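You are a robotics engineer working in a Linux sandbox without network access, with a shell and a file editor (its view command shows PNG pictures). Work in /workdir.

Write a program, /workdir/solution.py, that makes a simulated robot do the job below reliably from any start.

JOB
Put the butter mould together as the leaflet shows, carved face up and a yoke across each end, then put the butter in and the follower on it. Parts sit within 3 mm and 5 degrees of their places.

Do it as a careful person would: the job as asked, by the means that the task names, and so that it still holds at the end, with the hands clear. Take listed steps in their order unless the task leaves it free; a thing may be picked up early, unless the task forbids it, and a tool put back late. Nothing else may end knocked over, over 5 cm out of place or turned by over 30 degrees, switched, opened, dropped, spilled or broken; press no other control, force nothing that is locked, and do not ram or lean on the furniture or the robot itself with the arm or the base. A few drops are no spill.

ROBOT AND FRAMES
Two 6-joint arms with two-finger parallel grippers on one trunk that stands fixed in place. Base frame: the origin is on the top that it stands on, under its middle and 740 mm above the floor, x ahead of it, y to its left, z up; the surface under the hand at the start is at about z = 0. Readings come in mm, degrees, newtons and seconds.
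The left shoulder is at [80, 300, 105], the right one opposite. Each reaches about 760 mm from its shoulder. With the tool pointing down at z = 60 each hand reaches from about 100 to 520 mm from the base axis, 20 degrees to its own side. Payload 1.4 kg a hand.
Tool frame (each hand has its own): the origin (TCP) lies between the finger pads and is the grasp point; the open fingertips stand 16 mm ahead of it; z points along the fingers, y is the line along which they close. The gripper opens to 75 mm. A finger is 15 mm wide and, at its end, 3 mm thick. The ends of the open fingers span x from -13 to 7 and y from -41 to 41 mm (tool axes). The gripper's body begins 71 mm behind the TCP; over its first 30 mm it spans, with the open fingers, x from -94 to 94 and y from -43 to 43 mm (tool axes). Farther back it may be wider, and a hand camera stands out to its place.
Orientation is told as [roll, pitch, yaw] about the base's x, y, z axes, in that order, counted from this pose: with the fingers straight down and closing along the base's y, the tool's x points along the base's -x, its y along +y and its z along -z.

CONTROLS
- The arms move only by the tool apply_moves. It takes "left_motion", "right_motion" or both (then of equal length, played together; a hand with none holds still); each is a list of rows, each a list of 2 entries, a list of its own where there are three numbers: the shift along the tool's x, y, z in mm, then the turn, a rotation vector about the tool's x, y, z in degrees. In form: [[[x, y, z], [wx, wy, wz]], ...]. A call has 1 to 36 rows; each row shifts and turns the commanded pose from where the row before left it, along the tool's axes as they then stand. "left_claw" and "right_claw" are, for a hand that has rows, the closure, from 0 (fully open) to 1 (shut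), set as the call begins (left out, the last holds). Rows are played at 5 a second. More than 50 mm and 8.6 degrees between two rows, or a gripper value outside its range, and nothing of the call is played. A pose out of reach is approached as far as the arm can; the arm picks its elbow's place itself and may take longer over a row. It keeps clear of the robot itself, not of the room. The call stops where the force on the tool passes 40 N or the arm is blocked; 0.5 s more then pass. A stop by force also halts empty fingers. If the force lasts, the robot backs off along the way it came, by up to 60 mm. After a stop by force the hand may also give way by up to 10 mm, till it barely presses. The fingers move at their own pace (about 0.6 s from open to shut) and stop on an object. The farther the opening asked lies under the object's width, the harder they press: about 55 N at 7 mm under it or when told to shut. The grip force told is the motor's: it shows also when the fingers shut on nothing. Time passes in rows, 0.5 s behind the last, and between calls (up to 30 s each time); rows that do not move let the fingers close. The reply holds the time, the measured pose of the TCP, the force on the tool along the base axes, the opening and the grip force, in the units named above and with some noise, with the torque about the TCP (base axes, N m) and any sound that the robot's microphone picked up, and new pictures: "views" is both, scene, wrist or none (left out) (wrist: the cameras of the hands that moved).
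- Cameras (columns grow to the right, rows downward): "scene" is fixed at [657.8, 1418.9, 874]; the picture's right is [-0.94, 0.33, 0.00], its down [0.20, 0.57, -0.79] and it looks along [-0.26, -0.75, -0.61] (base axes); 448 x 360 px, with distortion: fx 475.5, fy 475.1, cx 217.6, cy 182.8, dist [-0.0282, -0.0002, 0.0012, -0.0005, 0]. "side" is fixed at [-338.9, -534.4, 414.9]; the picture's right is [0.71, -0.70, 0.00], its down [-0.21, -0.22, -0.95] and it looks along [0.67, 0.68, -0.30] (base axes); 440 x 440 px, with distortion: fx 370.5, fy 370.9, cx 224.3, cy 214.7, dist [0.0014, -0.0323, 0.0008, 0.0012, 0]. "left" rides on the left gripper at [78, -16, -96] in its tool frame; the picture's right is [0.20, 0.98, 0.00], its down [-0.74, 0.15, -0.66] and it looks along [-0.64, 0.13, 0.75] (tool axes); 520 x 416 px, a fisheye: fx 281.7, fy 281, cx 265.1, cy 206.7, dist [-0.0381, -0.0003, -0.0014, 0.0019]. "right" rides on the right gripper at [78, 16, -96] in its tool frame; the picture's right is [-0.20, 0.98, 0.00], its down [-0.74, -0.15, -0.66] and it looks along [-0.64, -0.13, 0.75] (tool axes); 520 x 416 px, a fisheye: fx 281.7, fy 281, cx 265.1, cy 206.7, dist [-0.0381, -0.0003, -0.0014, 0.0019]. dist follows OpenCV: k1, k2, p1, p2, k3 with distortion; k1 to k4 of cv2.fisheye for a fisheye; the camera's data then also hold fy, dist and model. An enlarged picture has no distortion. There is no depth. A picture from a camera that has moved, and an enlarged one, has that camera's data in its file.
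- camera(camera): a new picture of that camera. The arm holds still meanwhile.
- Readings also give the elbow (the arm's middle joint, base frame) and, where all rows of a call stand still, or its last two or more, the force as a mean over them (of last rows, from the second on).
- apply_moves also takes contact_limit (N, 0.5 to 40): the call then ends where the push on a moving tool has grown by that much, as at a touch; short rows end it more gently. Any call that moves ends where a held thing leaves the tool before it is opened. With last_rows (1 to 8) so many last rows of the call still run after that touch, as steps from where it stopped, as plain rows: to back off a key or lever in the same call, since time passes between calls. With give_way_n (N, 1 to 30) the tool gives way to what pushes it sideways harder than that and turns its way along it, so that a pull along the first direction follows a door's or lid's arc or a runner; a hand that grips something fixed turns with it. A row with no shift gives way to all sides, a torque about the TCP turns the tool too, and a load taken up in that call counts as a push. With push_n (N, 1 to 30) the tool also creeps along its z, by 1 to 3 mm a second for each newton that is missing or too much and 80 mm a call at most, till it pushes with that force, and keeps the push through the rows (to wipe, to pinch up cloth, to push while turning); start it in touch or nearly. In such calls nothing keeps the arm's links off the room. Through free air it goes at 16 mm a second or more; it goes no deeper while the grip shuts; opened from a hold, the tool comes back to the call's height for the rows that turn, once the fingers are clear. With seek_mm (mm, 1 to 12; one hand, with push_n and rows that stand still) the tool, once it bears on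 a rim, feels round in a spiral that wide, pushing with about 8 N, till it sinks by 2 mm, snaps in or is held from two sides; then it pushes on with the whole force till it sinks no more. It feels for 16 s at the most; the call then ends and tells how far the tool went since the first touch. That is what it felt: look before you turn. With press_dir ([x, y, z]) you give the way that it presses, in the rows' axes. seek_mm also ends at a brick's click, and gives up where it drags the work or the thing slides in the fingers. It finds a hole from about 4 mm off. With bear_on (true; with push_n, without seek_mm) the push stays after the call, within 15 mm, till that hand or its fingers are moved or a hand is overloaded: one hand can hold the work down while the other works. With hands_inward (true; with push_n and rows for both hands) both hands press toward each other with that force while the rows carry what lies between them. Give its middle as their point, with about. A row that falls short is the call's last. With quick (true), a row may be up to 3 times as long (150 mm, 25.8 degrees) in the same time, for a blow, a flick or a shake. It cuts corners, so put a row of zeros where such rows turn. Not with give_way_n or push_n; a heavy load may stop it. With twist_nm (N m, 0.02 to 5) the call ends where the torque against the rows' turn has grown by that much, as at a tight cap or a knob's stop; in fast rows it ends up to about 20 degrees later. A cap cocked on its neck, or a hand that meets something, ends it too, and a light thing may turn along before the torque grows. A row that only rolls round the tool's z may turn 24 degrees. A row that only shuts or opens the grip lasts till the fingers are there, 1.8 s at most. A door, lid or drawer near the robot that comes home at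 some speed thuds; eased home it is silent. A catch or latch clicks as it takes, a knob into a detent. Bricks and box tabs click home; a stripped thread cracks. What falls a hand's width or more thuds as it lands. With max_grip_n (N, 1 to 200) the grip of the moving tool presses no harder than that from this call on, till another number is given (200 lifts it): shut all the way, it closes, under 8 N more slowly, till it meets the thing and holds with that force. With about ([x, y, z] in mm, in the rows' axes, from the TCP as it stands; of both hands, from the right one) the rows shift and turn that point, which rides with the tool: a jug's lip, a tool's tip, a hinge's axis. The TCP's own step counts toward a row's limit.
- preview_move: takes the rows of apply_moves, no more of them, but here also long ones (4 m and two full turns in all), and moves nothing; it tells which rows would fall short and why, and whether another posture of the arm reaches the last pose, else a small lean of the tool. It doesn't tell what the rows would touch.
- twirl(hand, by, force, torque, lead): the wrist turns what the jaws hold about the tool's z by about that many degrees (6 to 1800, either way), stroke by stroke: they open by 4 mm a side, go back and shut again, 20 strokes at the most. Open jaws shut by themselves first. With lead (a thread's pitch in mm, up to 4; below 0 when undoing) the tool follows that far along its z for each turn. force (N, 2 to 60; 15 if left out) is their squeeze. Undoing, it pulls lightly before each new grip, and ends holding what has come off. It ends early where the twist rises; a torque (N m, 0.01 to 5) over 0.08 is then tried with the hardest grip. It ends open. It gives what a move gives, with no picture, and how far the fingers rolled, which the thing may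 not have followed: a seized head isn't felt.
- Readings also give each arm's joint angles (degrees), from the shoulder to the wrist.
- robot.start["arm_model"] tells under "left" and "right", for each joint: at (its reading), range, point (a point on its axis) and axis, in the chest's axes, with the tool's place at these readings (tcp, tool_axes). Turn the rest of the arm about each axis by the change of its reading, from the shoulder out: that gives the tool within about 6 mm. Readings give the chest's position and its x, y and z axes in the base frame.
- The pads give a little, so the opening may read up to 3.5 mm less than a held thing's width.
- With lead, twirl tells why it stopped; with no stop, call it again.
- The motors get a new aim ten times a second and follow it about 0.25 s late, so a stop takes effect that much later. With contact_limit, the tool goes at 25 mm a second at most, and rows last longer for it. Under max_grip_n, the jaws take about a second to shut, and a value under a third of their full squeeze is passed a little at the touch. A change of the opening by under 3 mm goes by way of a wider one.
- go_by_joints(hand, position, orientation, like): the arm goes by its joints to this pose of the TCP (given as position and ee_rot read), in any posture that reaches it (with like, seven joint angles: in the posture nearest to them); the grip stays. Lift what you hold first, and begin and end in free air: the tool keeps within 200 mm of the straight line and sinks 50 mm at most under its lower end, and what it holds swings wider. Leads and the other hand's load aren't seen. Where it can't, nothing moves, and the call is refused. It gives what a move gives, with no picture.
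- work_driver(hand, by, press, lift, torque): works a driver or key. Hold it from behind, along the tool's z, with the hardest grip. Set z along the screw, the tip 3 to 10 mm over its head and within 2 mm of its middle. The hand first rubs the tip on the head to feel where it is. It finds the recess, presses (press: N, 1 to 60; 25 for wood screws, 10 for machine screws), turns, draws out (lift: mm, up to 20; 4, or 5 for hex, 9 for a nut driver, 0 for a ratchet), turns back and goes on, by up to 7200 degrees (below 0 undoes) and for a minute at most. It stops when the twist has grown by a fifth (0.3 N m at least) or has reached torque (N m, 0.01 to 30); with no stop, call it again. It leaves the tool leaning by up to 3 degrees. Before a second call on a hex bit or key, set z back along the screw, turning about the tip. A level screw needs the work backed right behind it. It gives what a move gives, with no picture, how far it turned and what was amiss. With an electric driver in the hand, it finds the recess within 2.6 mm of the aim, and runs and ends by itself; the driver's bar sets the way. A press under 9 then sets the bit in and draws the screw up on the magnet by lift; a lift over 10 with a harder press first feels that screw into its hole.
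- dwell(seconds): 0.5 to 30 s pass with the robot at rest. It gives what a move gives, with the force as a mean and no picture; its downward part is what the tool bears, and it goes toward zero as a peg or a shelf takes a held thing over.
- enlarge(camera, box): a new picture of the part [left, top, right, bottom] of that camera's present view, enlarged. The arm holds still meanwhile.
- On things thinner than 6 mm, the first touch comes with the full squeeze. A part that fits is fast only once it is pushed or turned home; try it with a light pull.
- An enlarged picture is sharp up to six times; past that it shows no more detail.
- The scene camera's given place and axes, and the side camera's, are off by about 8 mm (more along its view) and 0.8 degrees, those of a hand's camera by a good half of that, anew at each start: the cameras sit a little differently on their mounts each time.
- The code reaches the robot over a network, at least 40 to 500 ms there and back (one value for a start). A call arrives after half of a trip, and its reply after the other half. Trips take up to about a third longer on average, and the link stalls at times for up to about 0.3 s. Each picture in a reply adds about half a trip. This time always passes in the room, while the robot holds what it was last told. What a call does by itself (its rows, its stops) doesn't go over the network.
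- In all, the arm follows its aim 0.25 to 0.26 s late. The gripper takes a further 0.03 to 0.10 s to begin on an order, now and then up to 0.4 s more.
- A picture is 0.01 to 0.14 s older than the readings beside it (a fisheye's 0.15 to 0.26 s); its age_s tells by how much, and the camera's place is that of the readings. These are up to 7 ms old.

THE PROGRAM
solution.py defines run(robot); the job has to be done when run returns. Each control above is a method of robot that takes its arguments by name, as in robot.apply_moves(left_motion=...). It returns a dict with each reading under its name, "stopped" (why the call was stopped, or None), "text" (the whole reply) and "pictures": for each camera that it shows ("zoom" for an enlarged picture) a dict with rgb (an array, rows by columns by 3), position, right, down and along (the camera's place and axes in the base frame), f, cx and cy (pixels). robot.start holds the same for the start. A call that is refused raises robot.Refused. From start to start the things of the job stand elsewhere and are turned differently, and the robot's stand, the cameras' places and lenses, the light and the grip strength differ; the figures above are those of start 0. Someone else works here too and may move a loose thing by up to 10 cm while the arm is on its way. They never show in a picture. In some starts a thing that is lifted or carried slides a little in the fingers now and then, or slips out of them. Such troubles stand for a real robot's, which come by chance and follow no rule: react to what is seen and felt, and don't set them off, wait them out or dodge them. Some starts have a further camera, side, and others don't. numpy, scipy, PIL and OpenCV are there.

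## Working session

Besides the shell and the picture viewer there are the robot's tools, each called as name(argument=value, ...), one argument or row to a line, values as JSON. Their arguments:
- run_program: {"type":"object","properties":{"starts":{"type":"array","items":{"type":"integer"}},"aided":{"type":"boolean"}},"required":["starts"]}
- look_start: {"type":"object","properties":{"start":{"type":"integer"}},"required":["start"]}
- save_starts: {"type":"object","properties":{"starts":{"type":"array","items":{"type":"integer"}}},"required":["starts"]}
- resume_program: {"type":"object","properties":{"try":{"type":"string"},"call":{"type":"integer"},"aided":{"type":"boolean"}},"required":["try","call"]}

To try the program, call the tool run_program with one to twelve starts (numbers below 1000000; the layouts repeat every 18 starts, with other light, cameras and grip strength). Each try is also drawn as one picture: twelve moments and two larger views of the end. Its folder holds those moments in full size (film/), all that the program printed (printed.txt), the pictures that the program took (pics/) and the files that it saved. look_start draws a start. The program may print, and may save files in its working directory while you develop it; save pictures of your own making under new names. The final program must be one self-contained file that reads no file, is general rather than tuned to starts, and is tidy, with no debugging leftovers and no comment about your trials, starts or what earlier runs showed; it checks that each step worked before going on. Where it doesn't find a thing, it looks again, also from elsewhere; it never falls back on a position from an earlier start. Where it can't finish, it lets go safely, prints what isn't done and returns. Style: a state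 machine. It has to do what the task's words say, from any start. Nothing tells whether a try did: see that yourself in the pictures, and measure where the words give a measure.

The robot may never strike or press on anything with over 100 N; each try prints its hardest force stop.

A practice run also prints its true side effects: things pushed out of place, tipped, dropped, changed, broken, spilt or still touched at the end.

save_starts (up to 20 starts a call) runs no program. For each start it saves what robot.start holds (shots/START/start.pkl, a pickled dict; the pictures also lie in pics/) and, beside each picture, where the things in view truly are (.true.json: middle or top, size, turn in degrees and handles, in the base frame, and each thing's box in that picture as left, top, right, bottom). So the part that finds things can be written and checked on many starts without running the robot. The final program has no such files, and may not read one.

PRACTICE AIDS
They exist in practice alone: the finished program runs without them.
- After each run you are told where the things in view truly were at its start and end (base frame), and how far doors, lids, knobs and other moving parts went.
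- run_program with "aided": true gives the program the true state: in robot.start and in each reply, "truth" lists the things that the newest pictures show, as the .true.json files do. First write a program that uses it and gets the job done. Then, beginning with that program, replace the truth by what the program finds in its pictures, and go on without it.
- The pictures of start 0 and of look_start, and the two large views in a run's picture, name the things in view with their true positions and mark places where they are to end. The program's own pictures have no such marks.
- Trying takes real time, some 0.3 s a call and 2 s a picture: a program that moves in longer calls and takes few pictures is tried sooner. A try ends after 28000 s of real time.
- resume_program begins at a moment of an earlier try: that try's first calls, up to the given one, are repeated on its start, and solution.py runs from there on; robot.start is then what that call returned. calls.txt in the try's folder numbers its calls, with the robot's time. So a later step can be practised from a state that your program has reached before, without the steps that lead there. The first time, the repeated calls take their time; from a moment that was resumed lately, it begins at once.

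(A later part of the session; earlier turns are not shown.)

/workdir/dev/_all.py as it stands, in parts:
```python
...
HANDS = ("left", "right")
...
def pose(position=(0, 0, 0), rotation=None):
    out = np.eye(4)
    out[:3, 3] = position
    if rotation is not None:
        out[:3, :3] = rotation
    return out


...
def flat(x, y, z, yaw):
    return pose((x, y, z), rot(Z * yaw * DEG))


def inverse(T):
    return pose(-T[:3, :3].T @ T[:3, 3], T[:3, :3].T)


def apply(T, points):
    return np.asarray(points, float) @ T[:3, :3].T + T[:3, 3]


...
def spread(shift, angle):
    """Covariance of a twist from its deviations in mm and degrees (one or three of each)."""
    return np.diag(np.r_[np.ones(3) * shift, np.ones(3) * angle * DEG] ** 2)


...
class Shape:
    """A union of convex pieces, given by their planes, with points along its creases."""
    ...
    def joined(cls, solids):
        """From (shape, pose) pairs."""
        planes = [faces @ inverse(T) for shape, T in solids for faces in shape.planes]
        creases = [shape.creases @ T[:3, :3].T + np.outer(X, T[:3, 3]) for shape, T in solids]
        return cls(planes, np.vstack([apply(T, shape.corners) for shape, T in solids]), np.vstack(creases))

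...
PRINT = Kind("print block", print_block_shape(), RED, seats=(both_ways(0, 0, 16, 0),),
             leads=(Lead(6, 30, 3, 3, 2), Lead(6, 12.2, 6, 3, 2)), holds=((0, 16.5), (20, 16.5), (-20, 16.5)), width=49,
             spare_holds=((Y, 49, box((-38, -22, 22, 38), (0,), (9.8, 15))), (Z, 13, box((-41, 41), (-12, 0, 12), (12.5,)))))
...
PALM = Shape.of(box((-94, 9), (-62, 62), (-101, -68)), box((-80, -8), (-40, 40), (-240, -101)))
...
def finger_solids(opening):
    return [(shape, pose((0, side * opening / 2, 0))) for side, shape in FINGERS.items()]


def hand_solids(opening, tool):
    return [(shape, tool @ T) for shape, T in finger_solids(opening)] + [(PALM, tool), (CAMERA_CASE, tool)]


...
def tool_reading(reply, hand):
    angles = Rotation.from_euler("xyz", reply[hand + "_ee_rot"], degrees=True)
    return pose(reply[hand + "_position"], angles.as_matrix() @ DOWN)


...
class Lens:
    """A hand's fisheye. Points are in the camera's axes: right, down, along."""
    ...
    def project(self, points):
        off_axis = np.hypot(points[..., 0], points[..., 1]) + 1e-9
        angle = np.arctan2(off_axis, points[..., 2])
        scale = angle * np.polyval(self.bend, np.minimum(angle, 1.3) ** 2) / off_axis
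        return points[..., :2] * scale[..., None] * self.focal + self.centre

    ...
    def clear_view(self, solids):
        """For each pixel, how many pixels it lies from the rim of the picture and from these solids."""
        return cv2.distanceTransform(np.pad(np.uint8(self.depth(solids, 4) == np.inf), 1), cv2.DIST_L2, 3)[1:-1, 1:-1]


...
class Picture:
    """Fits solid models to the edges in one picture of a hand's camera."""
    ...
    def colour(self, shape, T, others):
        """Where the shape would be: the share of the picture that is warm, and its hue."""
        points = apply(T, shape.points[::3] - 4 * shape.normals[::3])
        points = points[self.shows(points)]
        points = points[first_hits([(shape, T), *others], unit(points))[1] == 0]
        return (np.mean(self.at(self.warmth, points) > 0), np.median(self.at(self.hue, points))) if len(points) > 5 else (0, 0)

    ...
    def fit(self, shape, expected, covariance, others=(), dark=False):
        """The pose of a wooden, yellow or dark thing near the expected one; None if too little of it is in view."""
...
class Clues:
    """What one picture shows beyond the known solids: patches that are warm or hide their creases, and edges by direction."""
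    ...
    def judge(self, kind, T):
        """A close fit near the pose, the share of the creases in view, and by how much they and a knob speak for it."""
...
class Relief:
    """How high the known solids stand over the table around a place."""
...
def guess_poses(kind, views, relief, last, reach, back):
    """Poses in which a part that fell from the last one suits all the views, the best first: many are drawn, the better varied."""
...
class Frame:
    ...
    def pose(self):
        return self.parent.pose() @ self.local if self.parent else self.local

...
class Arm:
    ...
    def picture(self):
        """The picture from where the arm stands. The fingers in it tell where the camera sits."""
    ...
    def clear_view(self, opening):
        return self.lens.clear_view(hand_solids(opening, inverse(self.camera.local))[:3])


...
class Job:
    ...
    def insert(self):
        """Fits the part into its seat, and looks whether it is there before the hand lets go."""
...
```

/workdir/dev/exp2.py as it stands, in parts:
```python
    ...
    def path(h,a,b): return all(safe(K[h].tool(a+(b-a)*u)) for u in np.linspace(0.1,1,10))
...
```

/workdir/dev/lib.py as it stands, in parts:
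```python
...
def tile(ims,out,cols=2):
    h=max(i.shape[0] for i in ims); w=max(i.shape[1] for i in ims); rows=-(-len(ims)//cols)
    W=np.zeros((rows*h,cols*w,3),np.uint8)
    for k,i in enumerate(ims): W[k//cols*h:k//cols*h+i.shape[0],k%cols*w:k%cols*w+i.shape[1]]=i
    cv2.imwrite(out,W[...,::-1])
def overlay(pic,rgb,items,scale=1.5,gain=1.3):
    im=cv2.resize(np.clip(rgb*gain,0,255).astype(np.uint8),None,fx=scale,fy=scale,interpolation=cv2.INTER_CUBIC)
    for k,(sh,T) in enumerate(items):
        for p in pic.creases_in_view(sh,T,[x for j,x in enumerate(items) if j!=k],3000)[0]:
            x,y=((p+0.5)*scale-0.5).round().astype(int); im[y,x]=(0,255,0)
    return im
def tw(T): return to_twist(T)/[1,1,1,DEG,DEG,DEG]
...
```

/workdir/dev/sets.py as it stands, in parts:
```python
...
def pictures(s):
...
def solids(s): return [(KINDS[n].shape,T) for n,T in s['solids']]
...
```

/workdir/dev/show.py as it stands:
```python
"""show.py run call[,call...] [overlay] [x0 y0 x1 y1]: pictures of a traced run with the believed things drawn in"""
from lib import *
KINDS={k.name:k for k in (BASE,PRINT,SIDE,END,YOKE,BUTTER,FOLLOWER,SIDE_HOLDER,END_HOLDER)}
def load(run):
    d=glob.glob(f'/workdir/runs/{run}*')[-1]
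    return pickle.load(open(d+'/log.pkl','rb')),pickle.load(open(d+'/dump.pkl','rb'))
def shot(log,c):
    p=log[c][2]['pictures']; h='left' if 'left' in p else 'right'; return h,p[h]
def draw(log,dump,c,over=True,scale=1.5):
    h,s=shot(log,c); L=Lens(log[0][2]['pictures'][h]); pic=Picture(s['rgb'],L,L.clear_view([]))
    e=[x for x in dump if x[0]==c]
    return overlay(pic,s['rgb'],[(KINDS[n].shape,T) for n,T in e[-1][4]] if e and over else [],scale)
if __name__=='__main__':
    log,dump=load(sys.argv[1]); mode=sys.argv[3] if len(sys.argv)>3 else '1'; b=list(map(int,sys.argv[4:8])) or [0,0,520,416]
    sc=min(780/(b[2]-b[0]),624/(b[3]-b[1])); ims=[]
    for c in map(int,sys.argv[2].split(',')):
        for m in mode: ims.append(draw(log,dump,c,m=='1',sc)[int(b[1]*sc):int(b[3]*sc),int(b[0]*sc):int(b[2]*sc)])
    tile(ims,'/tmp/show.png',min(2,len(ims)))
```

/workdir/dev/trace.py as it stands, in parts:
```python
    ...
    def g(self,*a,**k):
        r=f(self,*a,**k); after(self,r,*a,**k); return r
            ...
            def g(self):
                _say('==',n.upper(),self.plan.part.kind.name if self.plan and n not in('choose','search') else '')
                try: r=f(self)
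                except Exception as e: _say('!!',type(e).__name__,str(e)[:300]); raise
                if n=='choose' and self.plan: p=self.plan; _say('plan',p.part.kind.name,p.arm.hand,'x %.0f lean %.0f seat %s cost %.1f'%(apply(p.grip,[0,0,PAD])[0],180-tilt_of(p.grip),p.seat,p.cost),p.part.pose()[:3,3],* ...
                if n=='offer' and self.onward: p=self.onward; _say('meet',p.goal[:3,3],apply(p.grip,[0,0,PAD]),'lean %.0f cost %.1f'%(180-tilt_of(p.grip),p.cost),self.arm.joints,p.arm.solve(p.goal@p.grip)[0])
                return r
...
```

```bash
cd /workdir; for s in 321 323 324 325 326; do echo "--- $s"; grep -h "FALSIFIED\|EXAMINED\|RESIDUAL\|DROP\|FALLEN\|!!\|RIGHTING\|DRAG" runs/024_start$s/trace.txt | grep -v "Setback falsified\|on purpose" | cut -c1-125; done
```

```text
--- 321
[42 132s] DROP side board [369.8 132.  127.6]
[48 149s]   FALLEN side board True 3 [370.  129.7  55. ] up [-0. -0.  1.]
[83 250s]   FALSIFIED side board [-5.8  0.   9.   0.  13.7  0. ]
[86 264s]   EXAMINED True change [  7.1   0.1 -14.1  -0.3 -14.3   0. ] dist 300 facing -0.96
[87 273s]   RESIDUAL side board [-0.4  0.3  6.7  0.3 -0.6  0.1] corner 7.8
[88 277s] !! Setback the side board has slid in the hand
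[91 291s]   EXAMINED True change [ 0.  -0.   1.4 -0.4  0.2 -0. ] dist 391 facing -0.88
[113 340s] !! Setback the side board did not go in
[117 359s]   EXAMINED True change [-0.2  0.1  1.4 -0.  -3.   0. ] dist 278 facing -0.88
[185 504s]   FALSIFIED end board [ 2.   0.  -2.   0.  33.4  0. ]
[188 516s]   EXAMINED True change [ -0.8  -0.1   2.2  -0.2 -33.6  -0.5] dist 286 facing 0.93
[189 524s]   RESIDUAL end board [-1.1 -0.3 -2.2 -0.2 -0.2  0.5] corner 2.7
[223 592s] DROP yoke [ 361.3 -131.6  118.8]
[229 611s]   FALLEN yoke True 3 [ 391.6 -168.8    7. ] up [ 0. -1.  0.]
[231 611s] plan yoke right x 44 lean 90 seat None cost 37.8 [ 382.2 -155.9    7. ] RIGHTING [44.  -2.2 16. ] 32 58
[238 651s] !! Setback the yoke is not in the hand as it should be
[241 663s]   EXAMINED True change [ 0.2 -0.2 -1.7 -0.3  1.4  0.4] dist 266 facing 0.84
[253 710s]   FALSIFIED yoke [ 1.4  0.   0.8  0.  32.8  0. ]
[256 722s]   EXAMINED True change [  2.2   0.1  -2.8  -0.3 -29.1  -0. ] dist 294 facing -0.99
[257 730s]   RESIDUAL yoke [-5.2  0.2 -1.7  0.2  3.7  0.2] corner 7.3
[276 766s] !! Setback the yoke did not go in
[279 779s]   EXAMINED True change [ 3.   0.1 -0.6 -0.3  1.9  0.1] dist 299 facing -0.99
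[354 945s] DROP butter [ 366.2 -108.4  120.3]
[360 963s]   FALLEN butter True 3 [ 385.7 -191.6   18. ] up [-0.  0.  1.]
[367 1000s]   FALSIFIED butter [ -4.5   0.   -2.8   0.  -38.8   0. ]
[370 1014s]   EXAMINED True change [ 8.6  0.  -2.7  1.9 40.1  0.2] dist 398 facing 0.93
[371 1022s]   RESIDUAL butter [-4.2 -1.   1.5 -1.9  1.3  0.2] corner 5.4
[372 1026s] !! Setback the butter has slid in the hand
[375 1039s]   EXAMINED True change [ 2.9 -0.2 -3.9 -0.6 -0.5 -0. ] dist 368 facing 1.00
[411 1114s] DROP follower [178.   76.6 112.8]
[417 1137s]   FALLEN follower True 3 [206.7  72.4  21. ] up [ 0. -0.  1.]
[424 1169s] !! Setback the right arm was stopped: stopped in row 10 (right hand): the held thing left the tool; the commanded
[429 1189s]   FALLEN follower True 3 [217.3  70.7  21. ] up [ 0. -0.  1.]
--- 323
[40 99s]   FALSIFIED side board [ -6.3   0.   -1.8   0.  -13.3   0. ]
[43 112s]   EXAMINED True change [ 5.7 -0.2 -1.1  0.2 13.6  0. ] dist 292 facing -0.99
[44 122s]   RESIDUAL side board [ 0.6 -0.3  1.3 -0.2  0.2 -0. ] corner 1.9
[65 155s] !! Setback the side board did not go in
[69 172s]   EXAMINED True change [ 0.8  0.   1.5 -0.4  3.1 -0. ] dist 217 facing -0.81
[98 231s] !! Setback the side board has slid in the hand
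[101 244s]   EXAMINED True change [-0.2 -0.   2.7  0.   0.5  0.1] dist 296 facing -0.98
[103 255s]   FALSIFIED side board [  1.3   0.    1.8   0.  -13.2   0. ]
[106 268s]   EXAMINED True change [-1.4 -0.  -1.8 -0.2 13.4  0.4] dist 291 facing -0.96
[107 277s]   RESIDUAL side board [ 0.5 -0.2  0.4 -0.2 -0.2 -0.4] corner 1.2
[125 308s] !! Setback the side board did not go in
[129 325s]   EXAMINED True change [ 0.3 -0.1 -0.2 -0.2 -3.2  0.5] dist 279 facing -0.90
[160 384s] DROP end board [239.2  84.6 121.4]
[166 400s]   FALLEN end board True 3 [283.4  40.9  16.6] up [-0.3  0.9 -0.2]
[166 400s] plan end board left x 0 lean 100 seat None cost 38.0 [256.8  64.4  22.3] RIGHTING [ 0.   3.5 25. ] 59 75
[173 437s] !! Setback the end board has slid in the hand
[176 448s]   EXAMINED True change [ 0.4  0.  -1.3  0.5  0.   0. ] dist 371 facing -0.99
[207 522s] !! Setback the end board did not go in
[209 531s] !! Setback the right arm was stopped: stopped in row 17 (right hand): the held thing left the tool; the commanded 
[214 547s]   FALLEN end board True 3 [446.6 130.9  17. ] up [-0.3  0.9 -0.2]
[214 547s] plan end board left x 0 lean 90 seat None cost 60.0 [464.3 161.   25.7] RIGHTING [ 0.   3.5 36. ] 72 75
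[231 617s]   FALLEN end board True 3 [266.7 360.7   5. ] up [ 0. -1.  0.]
[234 617s] plan end board left x 0 lean 80 seat None cost 38.1 [296.8 380.4   5. ] RIGHTING [ 0.  -3.5  5. ] 59 75
[367 913s]   FALSIFIED yoke [  6.2   0.    6.9   0.  -37.4   0. ]
[370 927s]   EXAMINED True change [-7.6 -0.  -2.1  0.  37.5 -0.1] dist 294 facing 0.94
[371 935s]   RESIDUAL yoke [ 1.6  0.1 -0.4  0.1 -0.1  0.1] corner 1.7
[411 995s] DROP butter [289.9  71.1 135.1]
[417 1017s]   FALLEN butter True 3 [303.1  54.4  18. ] up [0. 0. 1.]
[425 1062s]   FALSIFIED butter [ -3.    0.    5.9   0.  -35.1   0. ]
[428 1074s]   EXAMINED True change [ 0.1  0.  -8.5 -0.3 33.6  0.1] dist 352 facing -0.98
[429 1081s]   RESIDUAL butter [ 0.2 -0.2  2.  -0.3  1.4 -0.2] corner 3.5
[459 1135s] DROP follower [296.8 488.1 115.1]
[465 1152s]   FALLEN follower True 3 [292.9 488.5  21. ] up [-0. -0.  1.]
[472 1185s] !! Setback the left arm was stopped: stopped in row 9 (left hand): the held thing left the tool; the commanded po
[477 1199s]   FALLEN follower True 3 [228.8 487.3  21. ] up [ 0. -0. -1.]
[477 1199s] plan follower left x 0 lean 170 seat None cost 40.3 [228.8 487.3  42. ] RIGHTING [0.  0.  9.2] 49 75
--- 324
[12 56s] DROP print block [205.9 522.4 116.6]
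[18 74s]   FALLEN print block True 3 [197.7 527.6   9.5] up [0. 0. 1.]
[78 214s]   FALSIFIED side board [-0.6  0.   3.6  0.  14.4  0. ]
[81 226s]   EXAMINED True change [  4.1  -0.1  -2.8  -0.3 -14.3   0.1] dist 273 facing -0.95
[82 235s]   RESIDUAL side board [ 1.9 -0.2 -1.9 -0.3 -0.1  0.1] corner 2.8
[123 296s]   FALSIFIED end board [ -1.    0.    0.5   0.  -29.4   0. ]
[126 308s]   EXAMINED True change [ 2.7 -0.  -2.1  0.1 31.   0. ] dist 270 facing -0.99
[127 315s]   RESIDUAL end board [ 3.8  0.1  0.6  0.1 -1.6 -0. ] corner 4.1
[171 401s]   FALSIFIED end board [ 5.8  0.   1.9  0.  -0.5  0. ]
[174 414s]   EXAMINED False change [ 0.  0. -0. -0. -0. -0.] dist 353 facing -0.97
[175 420s]   EXAMINED True change [-9.6  0.1 -4.5 -0.2  0.6 -0.4] dist 265 facing -0.90
[176 426s]   RESIDUAL end board [-4.4 -0.5  1.1 -0.3 -0.1  0.3] corner 4.7
[196 466s] !! Setback the end board did not go in
[199 479s]   EXAMINED True change [-4.3  0.1 -1.4 -0.2 -7.3 -0. ] dist 333 facing -0.98
[218 522s] !! Setback the end board did not go in
[221 535s]   EXAMINED True change [-0.6  0.1  0.  -0.3  0.9 -0.5] dist 260 facing -0.85
[248 584s] !! Setback the end board is not in its seat yet
[251 602s]   EXAMINED True change [-0.1 -0.   1.5  0.1  5.4  0. ] dist 324 facing -0.98
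[330 758s] !! Setback the yoke is not in its seat yet
[333 771s]   EXAMINED True change [ 0.9  0.  -0.3 -0.   0.7 -0. ] dist 345 facing -1.00
[360 832s] DROP butter [361.  344.3 117. ]
[366 851s]   FALLEN butter True 3 [360.9 341.   52. ] up [-0.  -0.1  1. ]
[372 883s] DROP follower [360.8 339.8 116.7]
[378 904s]   FALLEN follower True 3 [362.  344.4 106. ] up [0.2 0.  1. ]
--- 325
[11 51s]   FALSIFIED print block [ 6.6  0.   0.5  0.  18.2  0. ]
[14 62s]   EXAMINED True change [ -4.4   0.   -3.7  -0.1 -18.2   0. ] dist 419 facing -0.92
[15 71s]   RESIDUAL print block [-1.8  0.1  1.1  0.1  0.1 -0. ] corner 2.2
[42 120s] DROP side board [419.6 264.9 114.1]
[48 139s]   FALLEN side board True 3 [442.1 294.5  18.7] up [-0.1 -1.  -0.1]
[48 139s] plan side board left x -30 lean 90 seat None cost 45.4 [437.7 261.7  23.6] RIGHTING [-30.   -2.5  33.5] 67 75
[68 220s]   FALLEN side board True 3 [289.6  94.3   6. ] up [-0. -1.  0.]
[68 220s] plan side board right x 30 lean 90 seat None cost 34.1 [277.5  63.    6. ] RIGHTING [30.  -2.5 33.5] 67 75
[114 344s]   FALSIFIED side board [0.8 0.  4.2 0.  7.2 0. ]
[117 357s]   EXAMINED True change [-2.3  0.  -4.1 -0.1 -7.  -0.3] dist 265 facing -0.99
[118 366s]   RESIDUAL side board [1.8 0.  0.4 0.  0.2 0.3] corner 2.3
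[145 416s] DROP end board [337.8   1.8 116.4]
[151 433s]   FALLEN end board False 3
[152 453s]   FALLEN end board True 4 [ 512.6 -109.1   13.9] up [-0.   1.   0.3]
[152 453s] plan end board right x 0 lean 60 seat None cost 56.1 [ 534.6 -136.1    4.8] RIGHTING [ 0.  0. 25.] 59 75
[172 536s]   FALLEN end board True 3 [251.2 136.9   5. ] up [ 0. -1.  0.]
[172 536s] plan end board right x 0 lean 80 seat None cost 35.6 [222.4 158.5   5. ] RIGHTING [ 0.  -3.5  5. ] 59 75
[189 604s]   FALSIFIED end board [ 1.8  0.  -1.5  0.   9.2  0. ]
[192 614s]   EXAMINED True change [ -1.   -0.    0.8  -0.1 -10.   -0.2] dist 394 facing -0.95
[193 622s]   RESIDUAL end board [-0.1 -0.  -0.1  0.  -0.8  0.2] corner 1.2
[276 804s] !! Setback the fingers did not close on the yoke
[301 926s]   FALLEN yoke True 3 [453.2 -80.5   7. ] up [-0. -1. -0.]
[301 926s] plan yoke right x -24 lean 90 seat None cost 37.7 [449.6 -64.9   7. ] RIGHTING [-24.   -2.2  23.5] 17 43
[319 1000s] DROP yoke [459.9  97.3 125.4]
[325 1016s]   FALLEN yoke True 3 [359.9 -13.    7. ] up [ 0. -1. -0.]
[325 1016s] plan yoke right x -44 lean 90 seat None cost 34.2 [344.4  -9.2   7. ] RIGHTING [-44.   -2.2  16. ] 32 58
[372 1156s] !! Setback the right arm was stopped: stopped in row 9 (right hand): the held thing left the tool; the commanded 
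[377 1171s]   FALLEN yoke False 3
[378 1186s]   FALLEN yoke True 4 [ 472. -222.   16.] up [-0.  0. -1.]
[378 1186s] plan yoke right x -44 lean 180 seat None cost 37.7 [ 472. -222.   32.] RIGHTING [-44.   0.  21.] 14 40
[395 1258s]   FALSIFIED yoke [ 4.9  0.   3.6  0.  -7.   0. ]
[398 1271s]   EXAMINED True change [-5.3  0.  -3.4 -0.4  7.5 -0.2] dist 400 facing -0.99
[399 1279s]   RESIDUAL yoke [-0.1  0.3  0.7  0.4  0.6  0. ] corner 1.3
[429 1332s]   FALSIFIED butter [-5.8  0.   5.9  0.  -6.2  0. ]
[432 1343s]   EXAMINED False change [-0. -0.  0.  0.  0.  0.] dist 294 facing -0.96
[433 1348s]   EXAMINED True change [ 7.8  0.1 -9.1  0.   3.7  0. ] dist 409 facing -0.96
[434 1356s]   RESIDUAL butter [-2.1  0.   1.4  0.  -2.5 -0.1] corner 5.0
[471 1410s] DROP follower [275.2 210.  154.3]
[477 1427s]   FALLEN follower True 3 [306.7  79.8  21. ] up [-0.  0. -1.]
[477 1427s] plan follower right x -38 lean 160 seat None cost 36.2 [306.7  79.8  42. ] RIGHTING [-38.    0.    9.2] 49 75
--- 326
[108 221s] DROP end board [ 289.8 -113.5  121.6]
[114 240s]   FALLEN end board True 3 [275.7 -82.2  21.8] up [ 0.5 -0.9  0.1]
[117 240s] plan end board right x 0 lean 110 seat None cost 41.0 [ 279.  -117.9   17.9] RIGHTING [ 0.  -3.5 50. ] 59 71
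[122 292s]   FALLEN end board True 3 [275.  -81.7  22.1] up [ 0.5 -0.9  0.1]
[125 292s] plan end board left x 0 lean 80 seat None cost 41.0 [ 278.2 -117.3   17.7] RIGHTING [ 0.  -3.5 50. ] 59 75
[143 376s]   FALSIFIED end board [  2.2   0.   -2.8   0.  -35.5   0. ]
[146 387s]   EXAMINED True change [ 1.9  0.   4.3 -0.  36.9  0. ] dist 304 facing 0.99
[147 394s]   RESIDUAL end board [ 3.1 -0.  -1.1 -0.  -1.4 -0. ] corner 3.6
[186 491s]   FALSIFIED end board [ 4.4  0.   4.5  0.  31.   0. ]
[189 502s]   EXAMINED True change [ -0.8   0.   -8.1  -0.1 -29.7   0.2] dist 291 facing -0.96
[190 509s]   RESIDUAL end board [-2.7  0.2  1.7  0.1  1.2 -0.1] corner 3.6
[229 594s] DROP yoke [391.6 136.2 122.2]
[235 612s]   FALLEN yoke True 3 [390.  148.3  16. ] up [-0.  0.  1.]
[261 689s] !! Setback the yoke did not go in
[264 701s]   EXAMINED True change [-0.6  0.1 -0.6  0.5 -7.9 -0.1] dist 276 facing -0.92
[317 824s]   FALSIFIED butter [-6.6  0.   5.6  0.  -8.5  0. ]
[320 836s]   EXAMINED True change [ 6.7 -0.3 -9.2 -1.5  5.9  0.1] dist 356 facing 0.98
[321 843s]   RESIDUAL butter [-0.6  0.6  2.2  1.3 -2.6  0.6] corner 5.6
[357 922s]   FALLEN follower True 3 [411.2 507.1  21. ] up [0. 0. 1.]
[362 954s]   FALLEN follower True 3 [468.2 549.4  21. ] up [-0.  0.  1.]
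[369 989s]   FALSIFIED follower [-5.7  0.  -1.   0.  11.9  0. ]
[372 1000s]   EXAMINED True change [  8.5   0.5   3.8   5.5 -11.1  -1.6] dist 378 facing -1.00
[373 1008s]   RESIDUAL follower [-3.  -2.  -2.3 -5.7  0.9 -0.3] corner 6.7
```

```bash
cd /workdir/dev; cat > exam.py <<'E'
"""fits the holding fingers in the pictures of EXAMINE"""
from show import *
import re
ims=[]
for run in sys.argv[1].split(','):
    log,dump=load(run); T=open(glob.glob(f'/workdir/runs/{run}*')[-1]+'/trace.txt').read()
    for c in map(int,re.findall(r'\[(\d+) \d+s\]   EXAMINED True',T)):
        h,sh=shot(log,c); o=HANDS[h=='left']; s0=log[0][2]['pictures'][h]; L=Lens(s0); w=log[c][2][o+'_grip_width']
        cam=lambda s:pose(s['position'],np.column_stack([s[k] for k in('right','down','along')]))
        own=inverse(cam(s0))@tool_reading(log[0][2],h); pic=Picture(sh['rgb'],L,L.clear_view(hand_solids(8,own)[:3]))
        tool=inverse(cam(sh))@tool_reading(log[c][2],o); th=[x for x in dump if x[0]==c][-1][4]
        name,P=min(th,key=lambda e:np.linalg.norm(apply(e[1],KINDS[e[0]].shape.middle)-tool[:3,3]))
        # the believed hold, from the holder's own last picture
        c0=max(x[0] for x in dump if x[1]==o and x[0]<c); t0=log[0][2]['pictures'][o]; own0=inverse(cam(t0))@tool_reading(log[0][2],o)
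        P0=min((Q for n,Q in [x for x in dump if x[0]==c0][-1][4] if n==name),key=lambda Q:np.linalg.norm(apply(Q,KINDS[name].shape.middle)-own0[:3,3]))
        guess=P@inverse(P0)@own0; F=Shape.joined(finger_solids(w)); oth=[(KINDS[name].shape,P),(PALM,guess)]
        f=pic.fit(F,guess,spread(5,3),oth,dark=True)
        print(run[-3:],c,name,'q%.2f'%f.quality,tw(inverse(guess)@f.pose).round(1),'sd',np.sqrt(np.diag(np.linalg.inv(f.information+np.linalg.inv(spread(5,3)))))[:3].round(1))
        u,v=(L.project(f.pose[:3,3])*3).astype(int); im=np.pad(overlay(pic,sh['rgb'],[(F,f.pose),(KINDS[name].shape,P)],3,1.6),((400,400),(400,400),(0,0)))
        ims.append(im[v+400-200:v+400+200,u+400-200:u+400+200])
tile(ims[:12],'/tmp/show.png',4)
E
timeout 400 python3 exam.py 024_start321,024_start324
```

```text
321 86 side board q0.74 [ 4.9  0.7 -5.8  0.8  3.9 -3. ] sd [1.2 4.8 1.3]
321 91 side board q0.88 [ 2.8  1.9 -6.5 -1.2  2.  -0. ] sd [1.9 4.2 2.2]
321 117 side board q0.46 [10.4  2.5 -0.8 -1.1  2.7  0.6] sd [1.9 4.1 2.3]
321 188 end board q0.75 [-0.7 -1.7 -3.6  2.8  1.9  1.1] sd [1.9 4.5 1.2]
321 241 yoke q0.84 [-0.2 -2.8 -2.6  1.8 -0.2 -0.3] sd [1.  3.7 3.2]
321 256 yoke q0.79 [ 4.1  5.6 -2.4  5.3  0.7  1.8] sd [0.7 4.8 1. ]
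321 279 yoke q0.79 [ 3.1  1.4 -3.8 -5.2  0.9  2.2] sd [0.9 5.  1.1]
321 370 butter q0.64 [-2.8 -0.4 -0.3  0.6  0.6 -0. ] sd [1.9 4.7 1.6]
321 375 butter q0.88 [-2.   3.2 -0.5  5.6  3.5 -2.3] sd [1.1 3.4 1.3]
324 81 side board q0.69 [ 1.6  0.  -3.8 -0.3  0.7  1.2] sd [1.1 4.9 1.4]
324 126 end board q0.84 [-0.7  0.3 -3.6 -0.2  0.9  6.7] sd [0.6 4.9 1.3]
324 175 end board q0.75 [ 7.3 -7.9 -2.2  3.1  1.5  1.8] sd [1.2 2.8 0.8]
324 199 end board q0.72 [ 6.6  0.4 -2.6 -2.1  7.7  1.3] sd [0.9 3.5 1. ]
324 221 end board q0.71 [ 1.1 -1.6 -3.  -2.7 -1.3  2. ] sd [1.4 2.8 1.3]
324 251 end board q0.82 [ 4.1 -0.9 -4.5 -2.1 -4.3  1.6] sd [1.4 4.8 1.1]
324 333 yoke q0.70 [ 2.3  0.4 -2.4 -3.1  0.4  0.9] sd [0.7 4.9 1.6]
```

View /tmp/show.png

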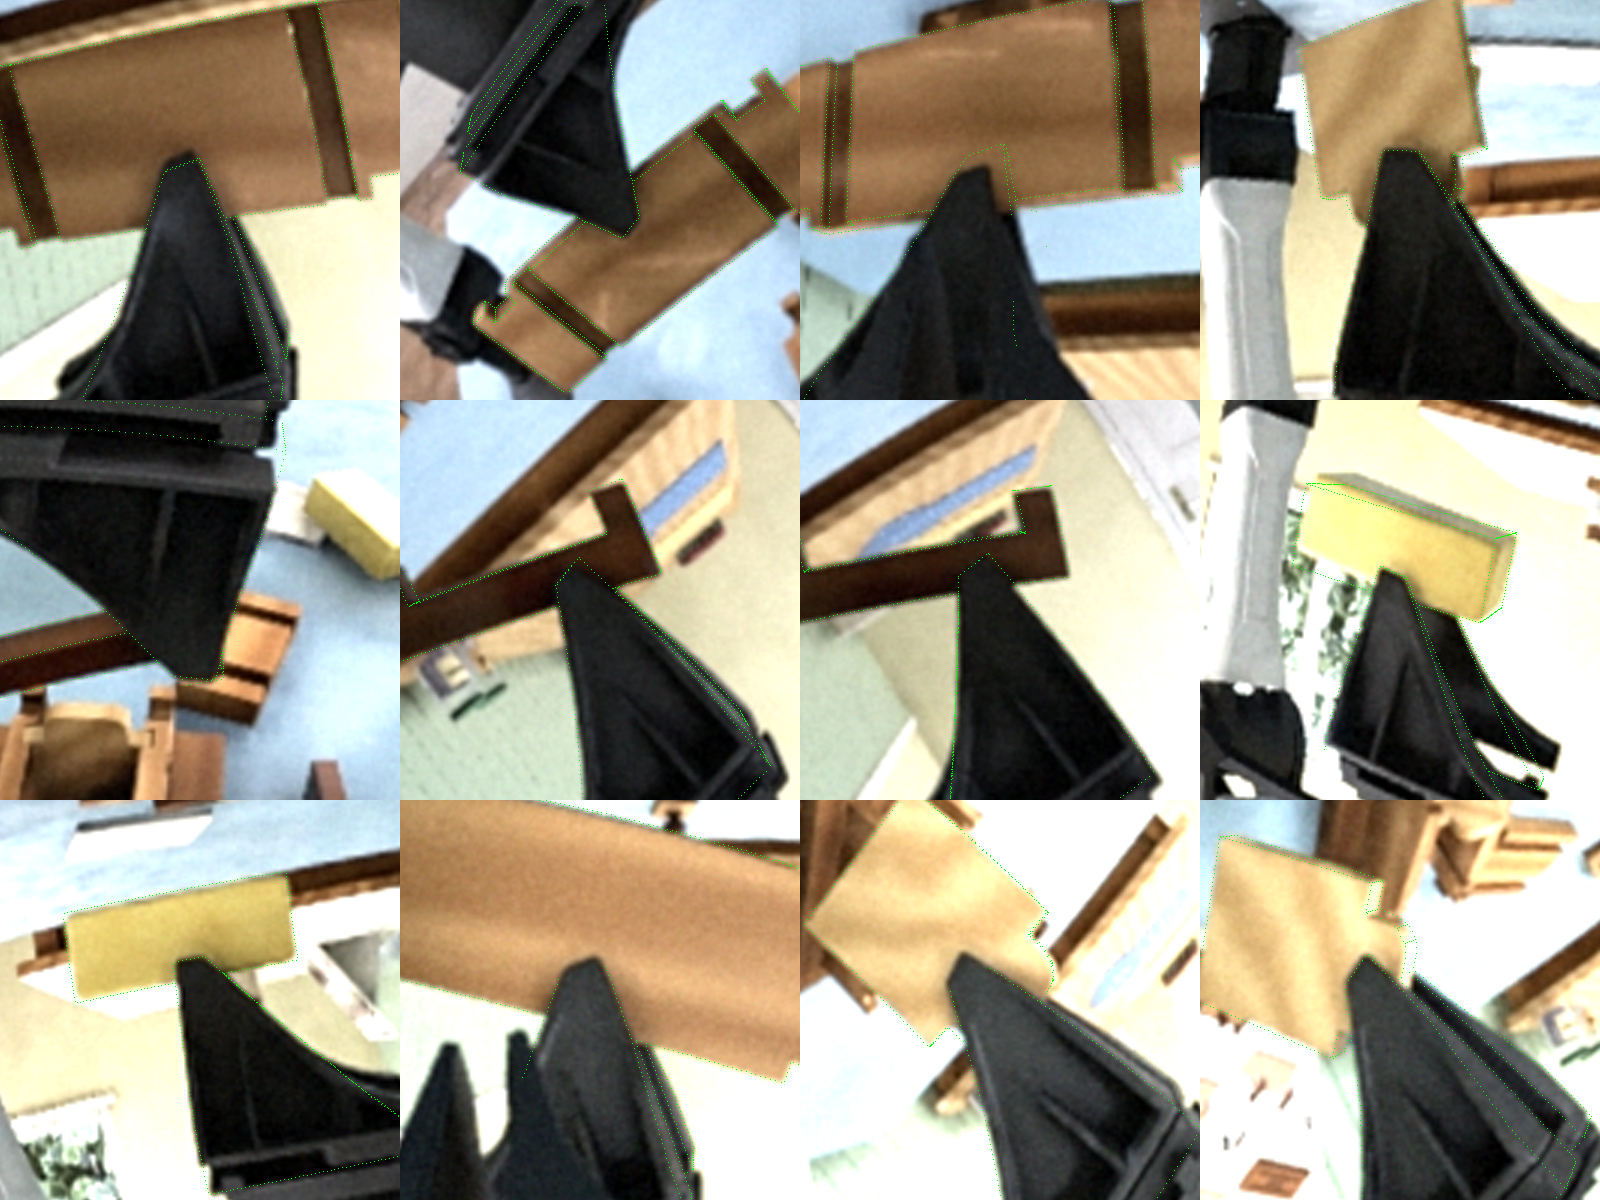

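```bash
cd /workdir; awk -F'[][ ]' '$2>=44 && $2<=90' runs/024_start323/trace.txt | cut -c1-150 | grep -v "==" | head -64
```

```text
[44 122s]   RESIDUAL side board [ 0.6 -0.3  1.3 -0.2  0.2 -0. ] corner 1.9
[45 124s]   track base True s1.1 q0.89 [-2.2 -0.8 -1.3  0.   0.2 -0.1]
[45 124s]   track side board True s1.1 q0.90 [-1.1  0.2 -1.4 -0.1 -0.2  0.1]
[46 127s]   track base True s1.8 q0.92 [ 1.2 -1.6 -0.3  0.1 -0.4 -0.1]
[46 127s]   track side board True s2.1 q0.82 [-0.5 -0.8  0.4 -0.1 -0.3 -0.5]
[47 131s]    settle want [-3.  -3.5 19. ] got [-3.3 -2.9 16.5] [9.9 1.6 0.4] F [-0.9  1.3 -0.9]
[48 133s]    glide want [-3.  -3.5  6.5] got [-1.5 -2.8 10.8] [9.7 1.2 0.1] F [-2.7  3.2 16.4]
[49 134s]    glide want [ 0.8 -4.1  6.5] got [-1.2 -2.4  9.8] [9.3 2.1 0. ] F [-4.9  2.4 13.8]
[50 135s]    glide want [ 3.4 -5.1  6.5] got [-1.5 -2.7  8.6] [ 9.1  2.7 -0.1] F [-5.6  1.2 15.9]
[51 136s]    glide want [ 6.1 -6.1  6.5] got [-1.3 -3.   7.8] [ 9.1  3.2 -0.1] F [-5.4  2.1 15.5]
[52 137s]    glide want [ 7.3 -6.5  6.5] got [-0.4 -4.   9.4] [ 9.3  1.8 -0. ] F [-0.9  3.2 15.3]
[53 138s]    glide want [ 6.6 -5.7  6.5] got [-0.3 -4.   9.2] [ 9.3  1.8 -0. ] F [-1.5  2.2 17.5]
[54 139s]    glide want [6.8 0.8 6.5] got [ 1.3 -2.4 10.1] [10.4  1.4 -0.3] F [-1.  -1.  13.7]
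[55 140s]    glide want [6.6 4.2 6.5] got [ 1.6 -1.8 10.3] [10.9  1.1 -0.2] F [-1.3 -2.1 13.5]
[56 141s]    glide want [6.1 7.1 6.5] got [ 1.6 -1.6 10.1] [11.5  1.2 -0.3] F [-2.4 -1.4 12.3]
[57 142s]    glide want [4.8 7.5 6.5] got [ 1.3 -1.5 10.4] [11.6  1.  -0.2] F [-0.6 -0.5 11.4]
[58 144s]    glide want [3.7 7.9 6.5] got [ 0.9 -0.8 11.6] [ 1.3  0.9 -0.1] F [-3.2 -0.6 22.1]
[59 145s]    glide want [3.1 8.1 6.5] got [ 1.  -0.5 12.3] [ 1.4  0.6 -0.2] F [ 0.4 -1.9 17.6]
[60 146s]    glide want [2.5 8.3 6.5] got [ 1.  -0.6 12.5] [ 1.5  0.5 -0.2] F [ 0.6 -2.1 17.1]
[61 147s]    glide want [1.9 7.3 4.5] got [ 3.1 -2.  11.1] [ 1.3  0.3 -0.2] F [-3.5 -2.2 25. ]
[62 148s]    glide want [-0.7  3.4  7.2] got [ 0.7 -1.8 13.5] [0.8 0.1 0.1] F [ 1.1 -0.9 10.4]
[63 153s]    glide want [ 1.4 -2.8 11.2] got [ 5.4  0.6 15.4] [-0.9 -1.  -0.5] F [-3.  -0.1  4.4]
[64 154s]    glide want [0.  0.  7.2] got [ 3.1  1.3 11.4] [-0.9 -0.8 -0.1] F [-1.1 -0.6  5.6]
[65 155s]    glide want [-1.3 -0.6 -2.5] got [ 3.5 -0.   7.1] [-0.8 -0.9 -0.1] F [-1.  -1.4 24.3]
[65 155s] !! Setback the side board did not go in
[69 172s]   track side board True s0.6 q0.84 [ 0.   0.2 -0.   0.9  0.   0. ]
[69 172s]   EXAMINED True change [ 0.8  0.   1.5 -0.4  3.1 -0. ] dist 217 facing -0.81
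[71 182s]   track base True s0.6 q0.89 [-0.9  0.2 -1.4  0.1  0.1  0.2]
[71 182s]   track side board True s1.4 q0.89 [ 0.3 -0.1 -2.7 -0.6  0.1  0.2]
[72 185s]   track base True s1.6 q0.94 [ 1.1 -1.2 -0.8 -0.  -0.2  0. ]
[72 185s]   track side board True s0.5 q0.90 [ 0.   0.  -0.9 -0.2  0.   0. ]
[73 189s]    settle want [-3.  -3.5 19. ] got [-2.9 -3.5 19.7] [9.8 1.5 0. ] F [ 0.4  1.4 -0.7]
[74 190s]    glide want [-3.  -3.5  6.5] got [-3.  -3.6  8.1] [10.1  1.4 -0.2] F [-0.9  0.5  4.4]
[75 192s]    glide want [ 2.  -3.5  6.5] got [ 0.4 -4.1  8.3] [10.3  1.6 -0.3] F [-2.6 -0.1  1.9]
[76 192s]    glide want [ 3.3 -2.9  6.5] got [ 0.4 -4.2  8.3] [10.3  1.8 -0.3] F [-3.8  0.8  0.9]
[77 193s]    glide want [ 4.5 -2.2  6.5] got [ 0.5 -4.2  8.4] [10.5  2.4 -0.4] F [-4.   0.1  2.2]
[78 194s]    glide want [ 5.7 -1.4  6.5] got [ 0.7 -3.6  8.4] [10.5  1.1 -0.3] F [-1.   1.9  4.8]
[79 195s]    glide want [ 5.7 -1.1  6.5] got [ 0.7 -3.3  8.4] [10.5  1.  -0.2] F [-2.1 -0.4  2.1]
[80 196s]    glide want [5.7 4.9 6.5] got [-0.5 -1.8  8.2] [11.1  0.9  0.1] F [-2.5 -1.9 -0.3]
[81 198s]    glide want [5.6 7.6 6.5] got [-0.6 -0.3  8. ] [11.6  1.2 -0.1] F [-2.1 -2.1 -0.3]
[82 198s]    glide want [5.  9.2 6.5] got [-0.5  1.4  8. ] [11.8  1.2 -0.4] F [-1.  -1.7 -2. ]
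[83 199s]    glide want [4.8 9.9 6.5] got [-0.6  1.7  8.2] [11.9  1.1 -0.5] F [-1.3 -2.4 -0.7]
[84 201s]    glide want [ 4.7 10.1  6.5] got [0.3 3.1 5.5] [ 1.5  0.7 -0.3] F [ 1.2  0.6 -0.9]
[85 202s]    glide want [4.7 8.9 4.5] got [0.5 3.3 4.7] [ 1.2  0.8 -0.3] F [ 0.2 -0.6  0.3]
[86 203s]    glide want [2.1 3.2 1.5] got [0.7 2.7 1.7] [-0.2  0.5 -0.3] F [ 1.2 -0.2 -0.3]
[87 204s]    glide want [ 0.7  0.7 -2.5] got [ 0.3  2.5 -0.1] [-0.7  0.3 -0.3] F [3.4 0.6 5.6]
[88 205s]    glide want [ 0.3  2.5 -0.1] got [0.2 3.  0.2] [-0.8  0.3 -0.4] F [-1.1 -0.7 -1.7]
[88 205s]   track base True s2.0 q0.94 [-0.6  2.6  1.3  0.2 -0.1 -0.4]
[88 205s]   track side board True s0.5 q0.85 [ 0.4  0.1 -0.2  0.  -0.4  0.1]
[88 205s]   HELDFIT side board m1.1 [-0.2  0.1 -0.5 -0.6 -0.  -0. ]
[89 208s]    grip (26,) w 26.4 N 0.0
[90 209s]    glide err [ 0.5 -0.1  0.6] [0.  0.1 0. ] w 26.4
```

```bash
cd /workdir/dev; timeout 200 python3 - <<'E'
from show import *
log,dump=load('024_start322')
cs=[c for c in range(len(log)) if log[c][2].get('pictures')][-6:]
print(cs); tile([draw(log,dump,c,True,1) for c in cs],'/tmp/show.png',3)
E
tail -22 ../runs/024_start322/trace.txt | cut -c1-140
```

```text
[24, 25, 26, 27, 28, 29]
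[26 85s]   track side board None s0.0
[26 85s]   track side board True s0.5 q0.94 [-0.6 -0.1 -0.2  0.  -0.   0. ]
[26 85s]   track end board True s0.2 q0.79 [-0.1 -0.1 -0.2 -0.1  0.1 -0.3] q0.80 [-0.2 -0.4 -0.3 -0.3  0.2 -0.5]
[26 85s]   track end board True s0.4 q0.76 [-0.1  0.6 -0.4  0.   0.2  0.2] q0.75 [-0.1  1.3 -0.9  0.5  0.3  0.3]
[26 85s]   FALLEN print block False 4
[26 85s] == SEARCH 
[27 106s]   track side board None s0.0
[27 106s]   track side board None s0.0
[27 106s]   track end board True s0.7 q0.73 [-0.2  0.6 -0.   0.2 -0.  -0.4] q0.73 [-0.4  0.9 -0.1  0.5  0.  -0.5]
[27 106s]   track end board True s0.9 q0.82 [ 0.2  0.6  0.5  0.7 -0.2  0.5]
[27 106s]   FALLEN print block False 5
[27 106s] == SEARCH 
[28 132s]   track side board True s0.5 q0.76 [-0.   0.4  0.1 -0.  -0.   0. ] q0.77 [ 0.1  0.6  0.1  0.2 -0.1 -0. ]
[28 132s]   track side board True s0.7 q0.78 [-0.4 -0.2  0.2  0.3  0.1  0. ] q0.78 [-0.7 -0.2  0.1  0.3  0.2  0. ]
[28 132s]   track end board None s0.0
[28 132s]   track end board None s0.0
[28 132s]   FALLEN print block False 6
[28 132s] == SEARCH 
[29 158s]   track side board None s0.0 q0.65 [-0.3  0.1 -0.4 -0.  -0.  -0. ] q0.64 [-0.1 -0.9 -1.6  0.1  0.2 -1.1]
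[29 158s]   track side board None s0.0 q0.67 [-0.4 -0.9  0.1 -0.3  0.3 -0.1] q0.70 [-3.1 -0.7 -0.1 -1.3  1.7 -2. ]
[29 158s]   track end board None s0.0
[29 158s]   track end board None s0.0
```

View /tmp/show.png

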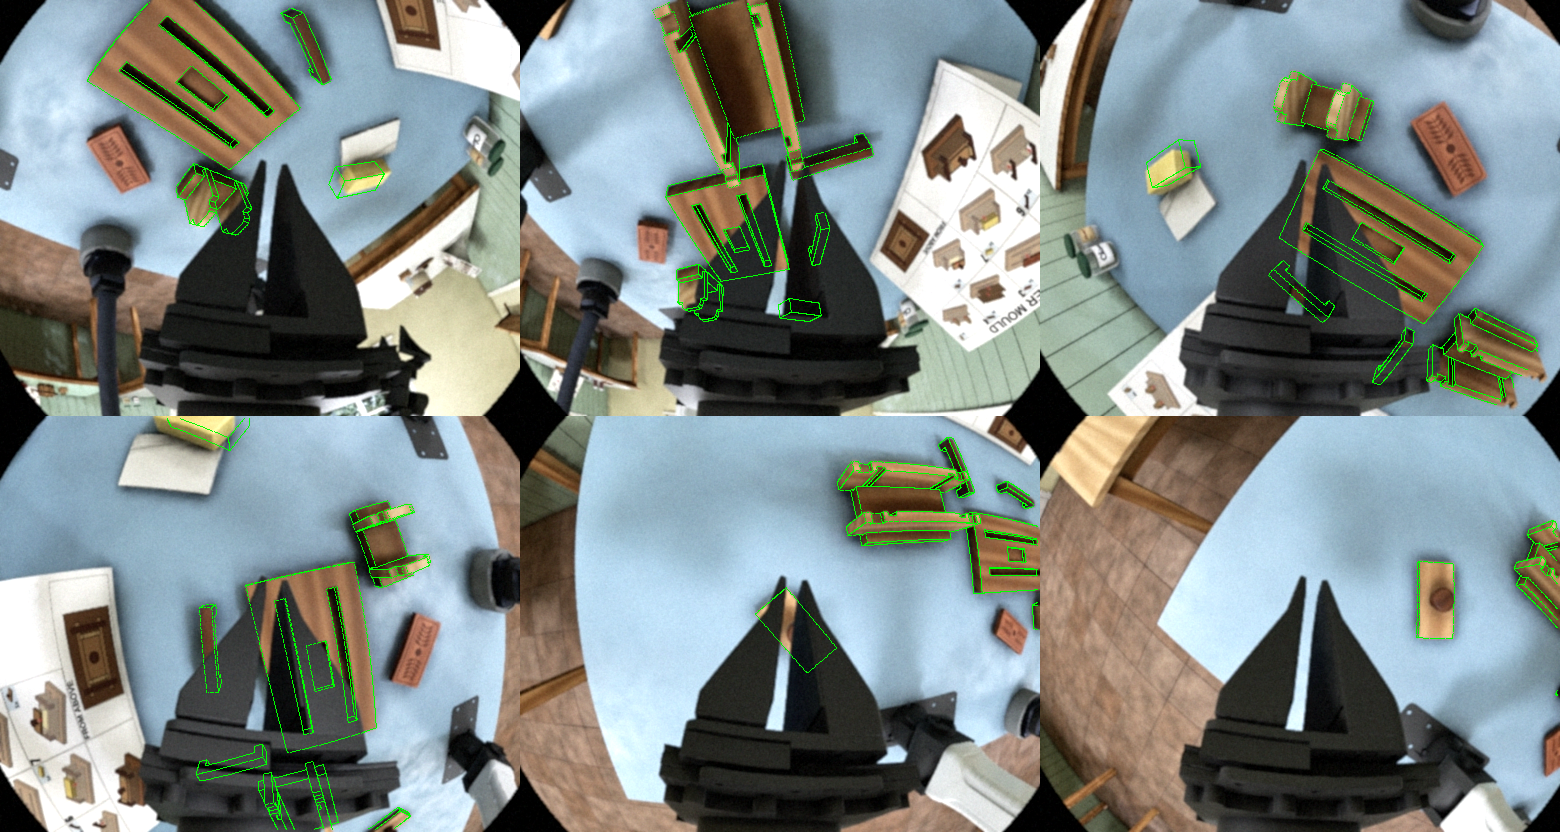

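```bash
cd /workdir/dev; cat sets.py | head -40; head -30 ../runs/024_start322/trace.txt | grep -v track | cut -c1-140; grep "DROP" ../runs/024_start322/trace.txt
```

```text
"""the picture sets that find_fallen has seen; sets.py run index... shows them"""
from lib import *
KINDS={k.name:k for k in (BASE,PRINT,SIDE,END,YOKE,BUTTER,FOLLOWER,SIDE_HOLDER,END_HOLDER)}
TN={'side board':'side board','end board':'end board','yoke':'dark yoke','butter':'block of cold butter','follower':'follower with a knob','print block':'carved print block'}
def load(run):
    return pickle.load(open(glob.glob(f'/workdir/runs/{run}*')[-1]+'/fallen.pkl','rb'))
def pictures(s):
    out=[]
    for rgb,f,c,b,clear,cam in s['snaps']:
        L=Lens.__new__(Lens); L.focal,L.centre,L.bend,L.size=f,c,b,rgb.shape[1::-1]
        blur=cv2.GaussianBlur; first=[1]
        def once(im,k,sg):
            if first: first.pop(); return im
            return blur(im,k,sg)
        cv2.GaussianBlur=once; p=Picture(rgb,L,np.float32(clear)); cv2.GaussianBlur=blur
        out.append((p,cam))
    return out
def solids(s): return [(KINDS[n].shape,T) for n,T in s['solids']]
def crop(rgb,px,r,size):
    im=cv2.getRectSubPix(np.clip(rgb*1.3,0,255).astype(np.uint8),(2*r,2*r),tuple(map(float,px))); return cv2.resize(im,(size,size),interpolation=cv2.INTER_CUBIC)
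if __name__=='__main__':
    ims=[]
    for a in sys.argv[1:]:
        run,i=a.split(':'); s=load(run)[int(i)]; print(a,s['kind'],s['n'],s['place'])
        for p,cam in pictures(s)[:5]:
            ims.append(crop(p.image,p.lens.project(apply(inverse(cam),s['place']*(1,1,0))),125,280))
        ims+=[np.zeros((280,280,3),np.uint8)]*(-len(ims)%5)
    tile(ims,'/tmp/show.png',5)
[0 0s]   found side board holder [379.2 294.4  -0. ] -87 tilt 0
[0 0s]   found yoke [462.5 167.   -0. ] -172 tilt 0
[0 0s]   found butter [ 386.8 -293.1    2.2] -43 tilt 3
[0 0s] == SEARCH 
[2 11s]   found base [318.4  48.    0. ] 91 tilt 0
[2 11s]   found yoke [442.7  -3.2  -0. ] -100 tilt 0
[2 11s] == SEARCH 
[3 23s]   found print block [149.9  88.3   0. ] 56 tilt 0
[3 23s]   found follower [221.7 458.3   0. ] -145 tilt 0
[3 23s] == SEARCH 
[4 30s]   found end board holder [204.9 -83.6  -0. ] 9 tilt 0
[4 30s] == SEARCH 
[4 30s] == CHOOSE 
[9 30s] plan print block left x 20 lean 0 seat 0 cost 1.2 [150.   83.2  -0. ]
[9 30s] == CALIBRATE print block
[9 30s] == APPROACH print block
[14 39s] == GRIP print block
[16 44s]    glide err [-0.5  0.6 -0.8] [ 0.2 -0.1  0.2] w 75.1
[17 46s]    grip (0, 200) w 47.7 N 58.8
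[18 47s]    glide err [-0.3  1.  -0.6] [0.1 0.  0. ] w 47.7
[19 48s] DROP print block [179.3  65.5 115.6]
[20 50s]   SOUND thud
[20 50s] == RECOVER print block
[21 51s]    grip (75,) w 74.7 N 0.1
[22 52s] == SEARCH 
[23 55s] == SEARCH 
[19 48s] DROP print block [179.3  65.5 115.6]
```

```bash
cd /workdir/dev; cat > /tmp/t.py <<'E'
import sys; sys.path.insert(0,'/workdir/dev')
from sets import *
for s in load('024_start322'):
    views=[Clues(p,c,solids(s)) for p,c in pictures(s)]; T=flat(176,70,0,60); sh=PRINT.shape
    print(s['n'],s['place'],s['heading'])
    for v in views:
        f,shown,sup=v.judge(PRINT,T)
        print('   ',f and round(f.quality,2),round(shown,2),np.array(v.picture.colour(sh,v.view@T,v.solids)),f and (v.camera@f.pose)[:3,3])
    last=flat(*s['place'],s['heading']); relief=Relief([(a,views[0].camera@b) for a,b in views[0].solids],s['place'])
    G=guess_poses(PRINT,views,relief,last,60,600)
    print([(apply(g,sh.middle).round(),g[2,2].round(1)) for g in G][:4])
E
timeout 300 python3 /tmp/t.py
```

```text
Traceback (most recent call last):
  File "/tmp/t.py", line 4, in <module>
    views=[Clues(p,c,solids(s)) for p,c in pictures(s)]; T=flat(176,70,0,60); sh=PRINT.shape
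                                           ~~~~~~~~^^^
  File "/workdir/dev/sets.py", line 15, in pictures
    cv2.GaussianBlur=once; p=Picture(rgb,L,np.float32(clear)); cv2.GaussianBlur=blur
                             ~~~~~~~^^^^^^^^^^^^^^^^^^^^^^^^^
  File "/workdir/dev/_all.py", line 498, in __init__
    table = (warmth_of(soft * TABLE / lens.table) < -0.035) & (clear > 3)
                                      ^^^^^^^^^^
AttributeError: 'Lens' object has no attribute 'table'
```

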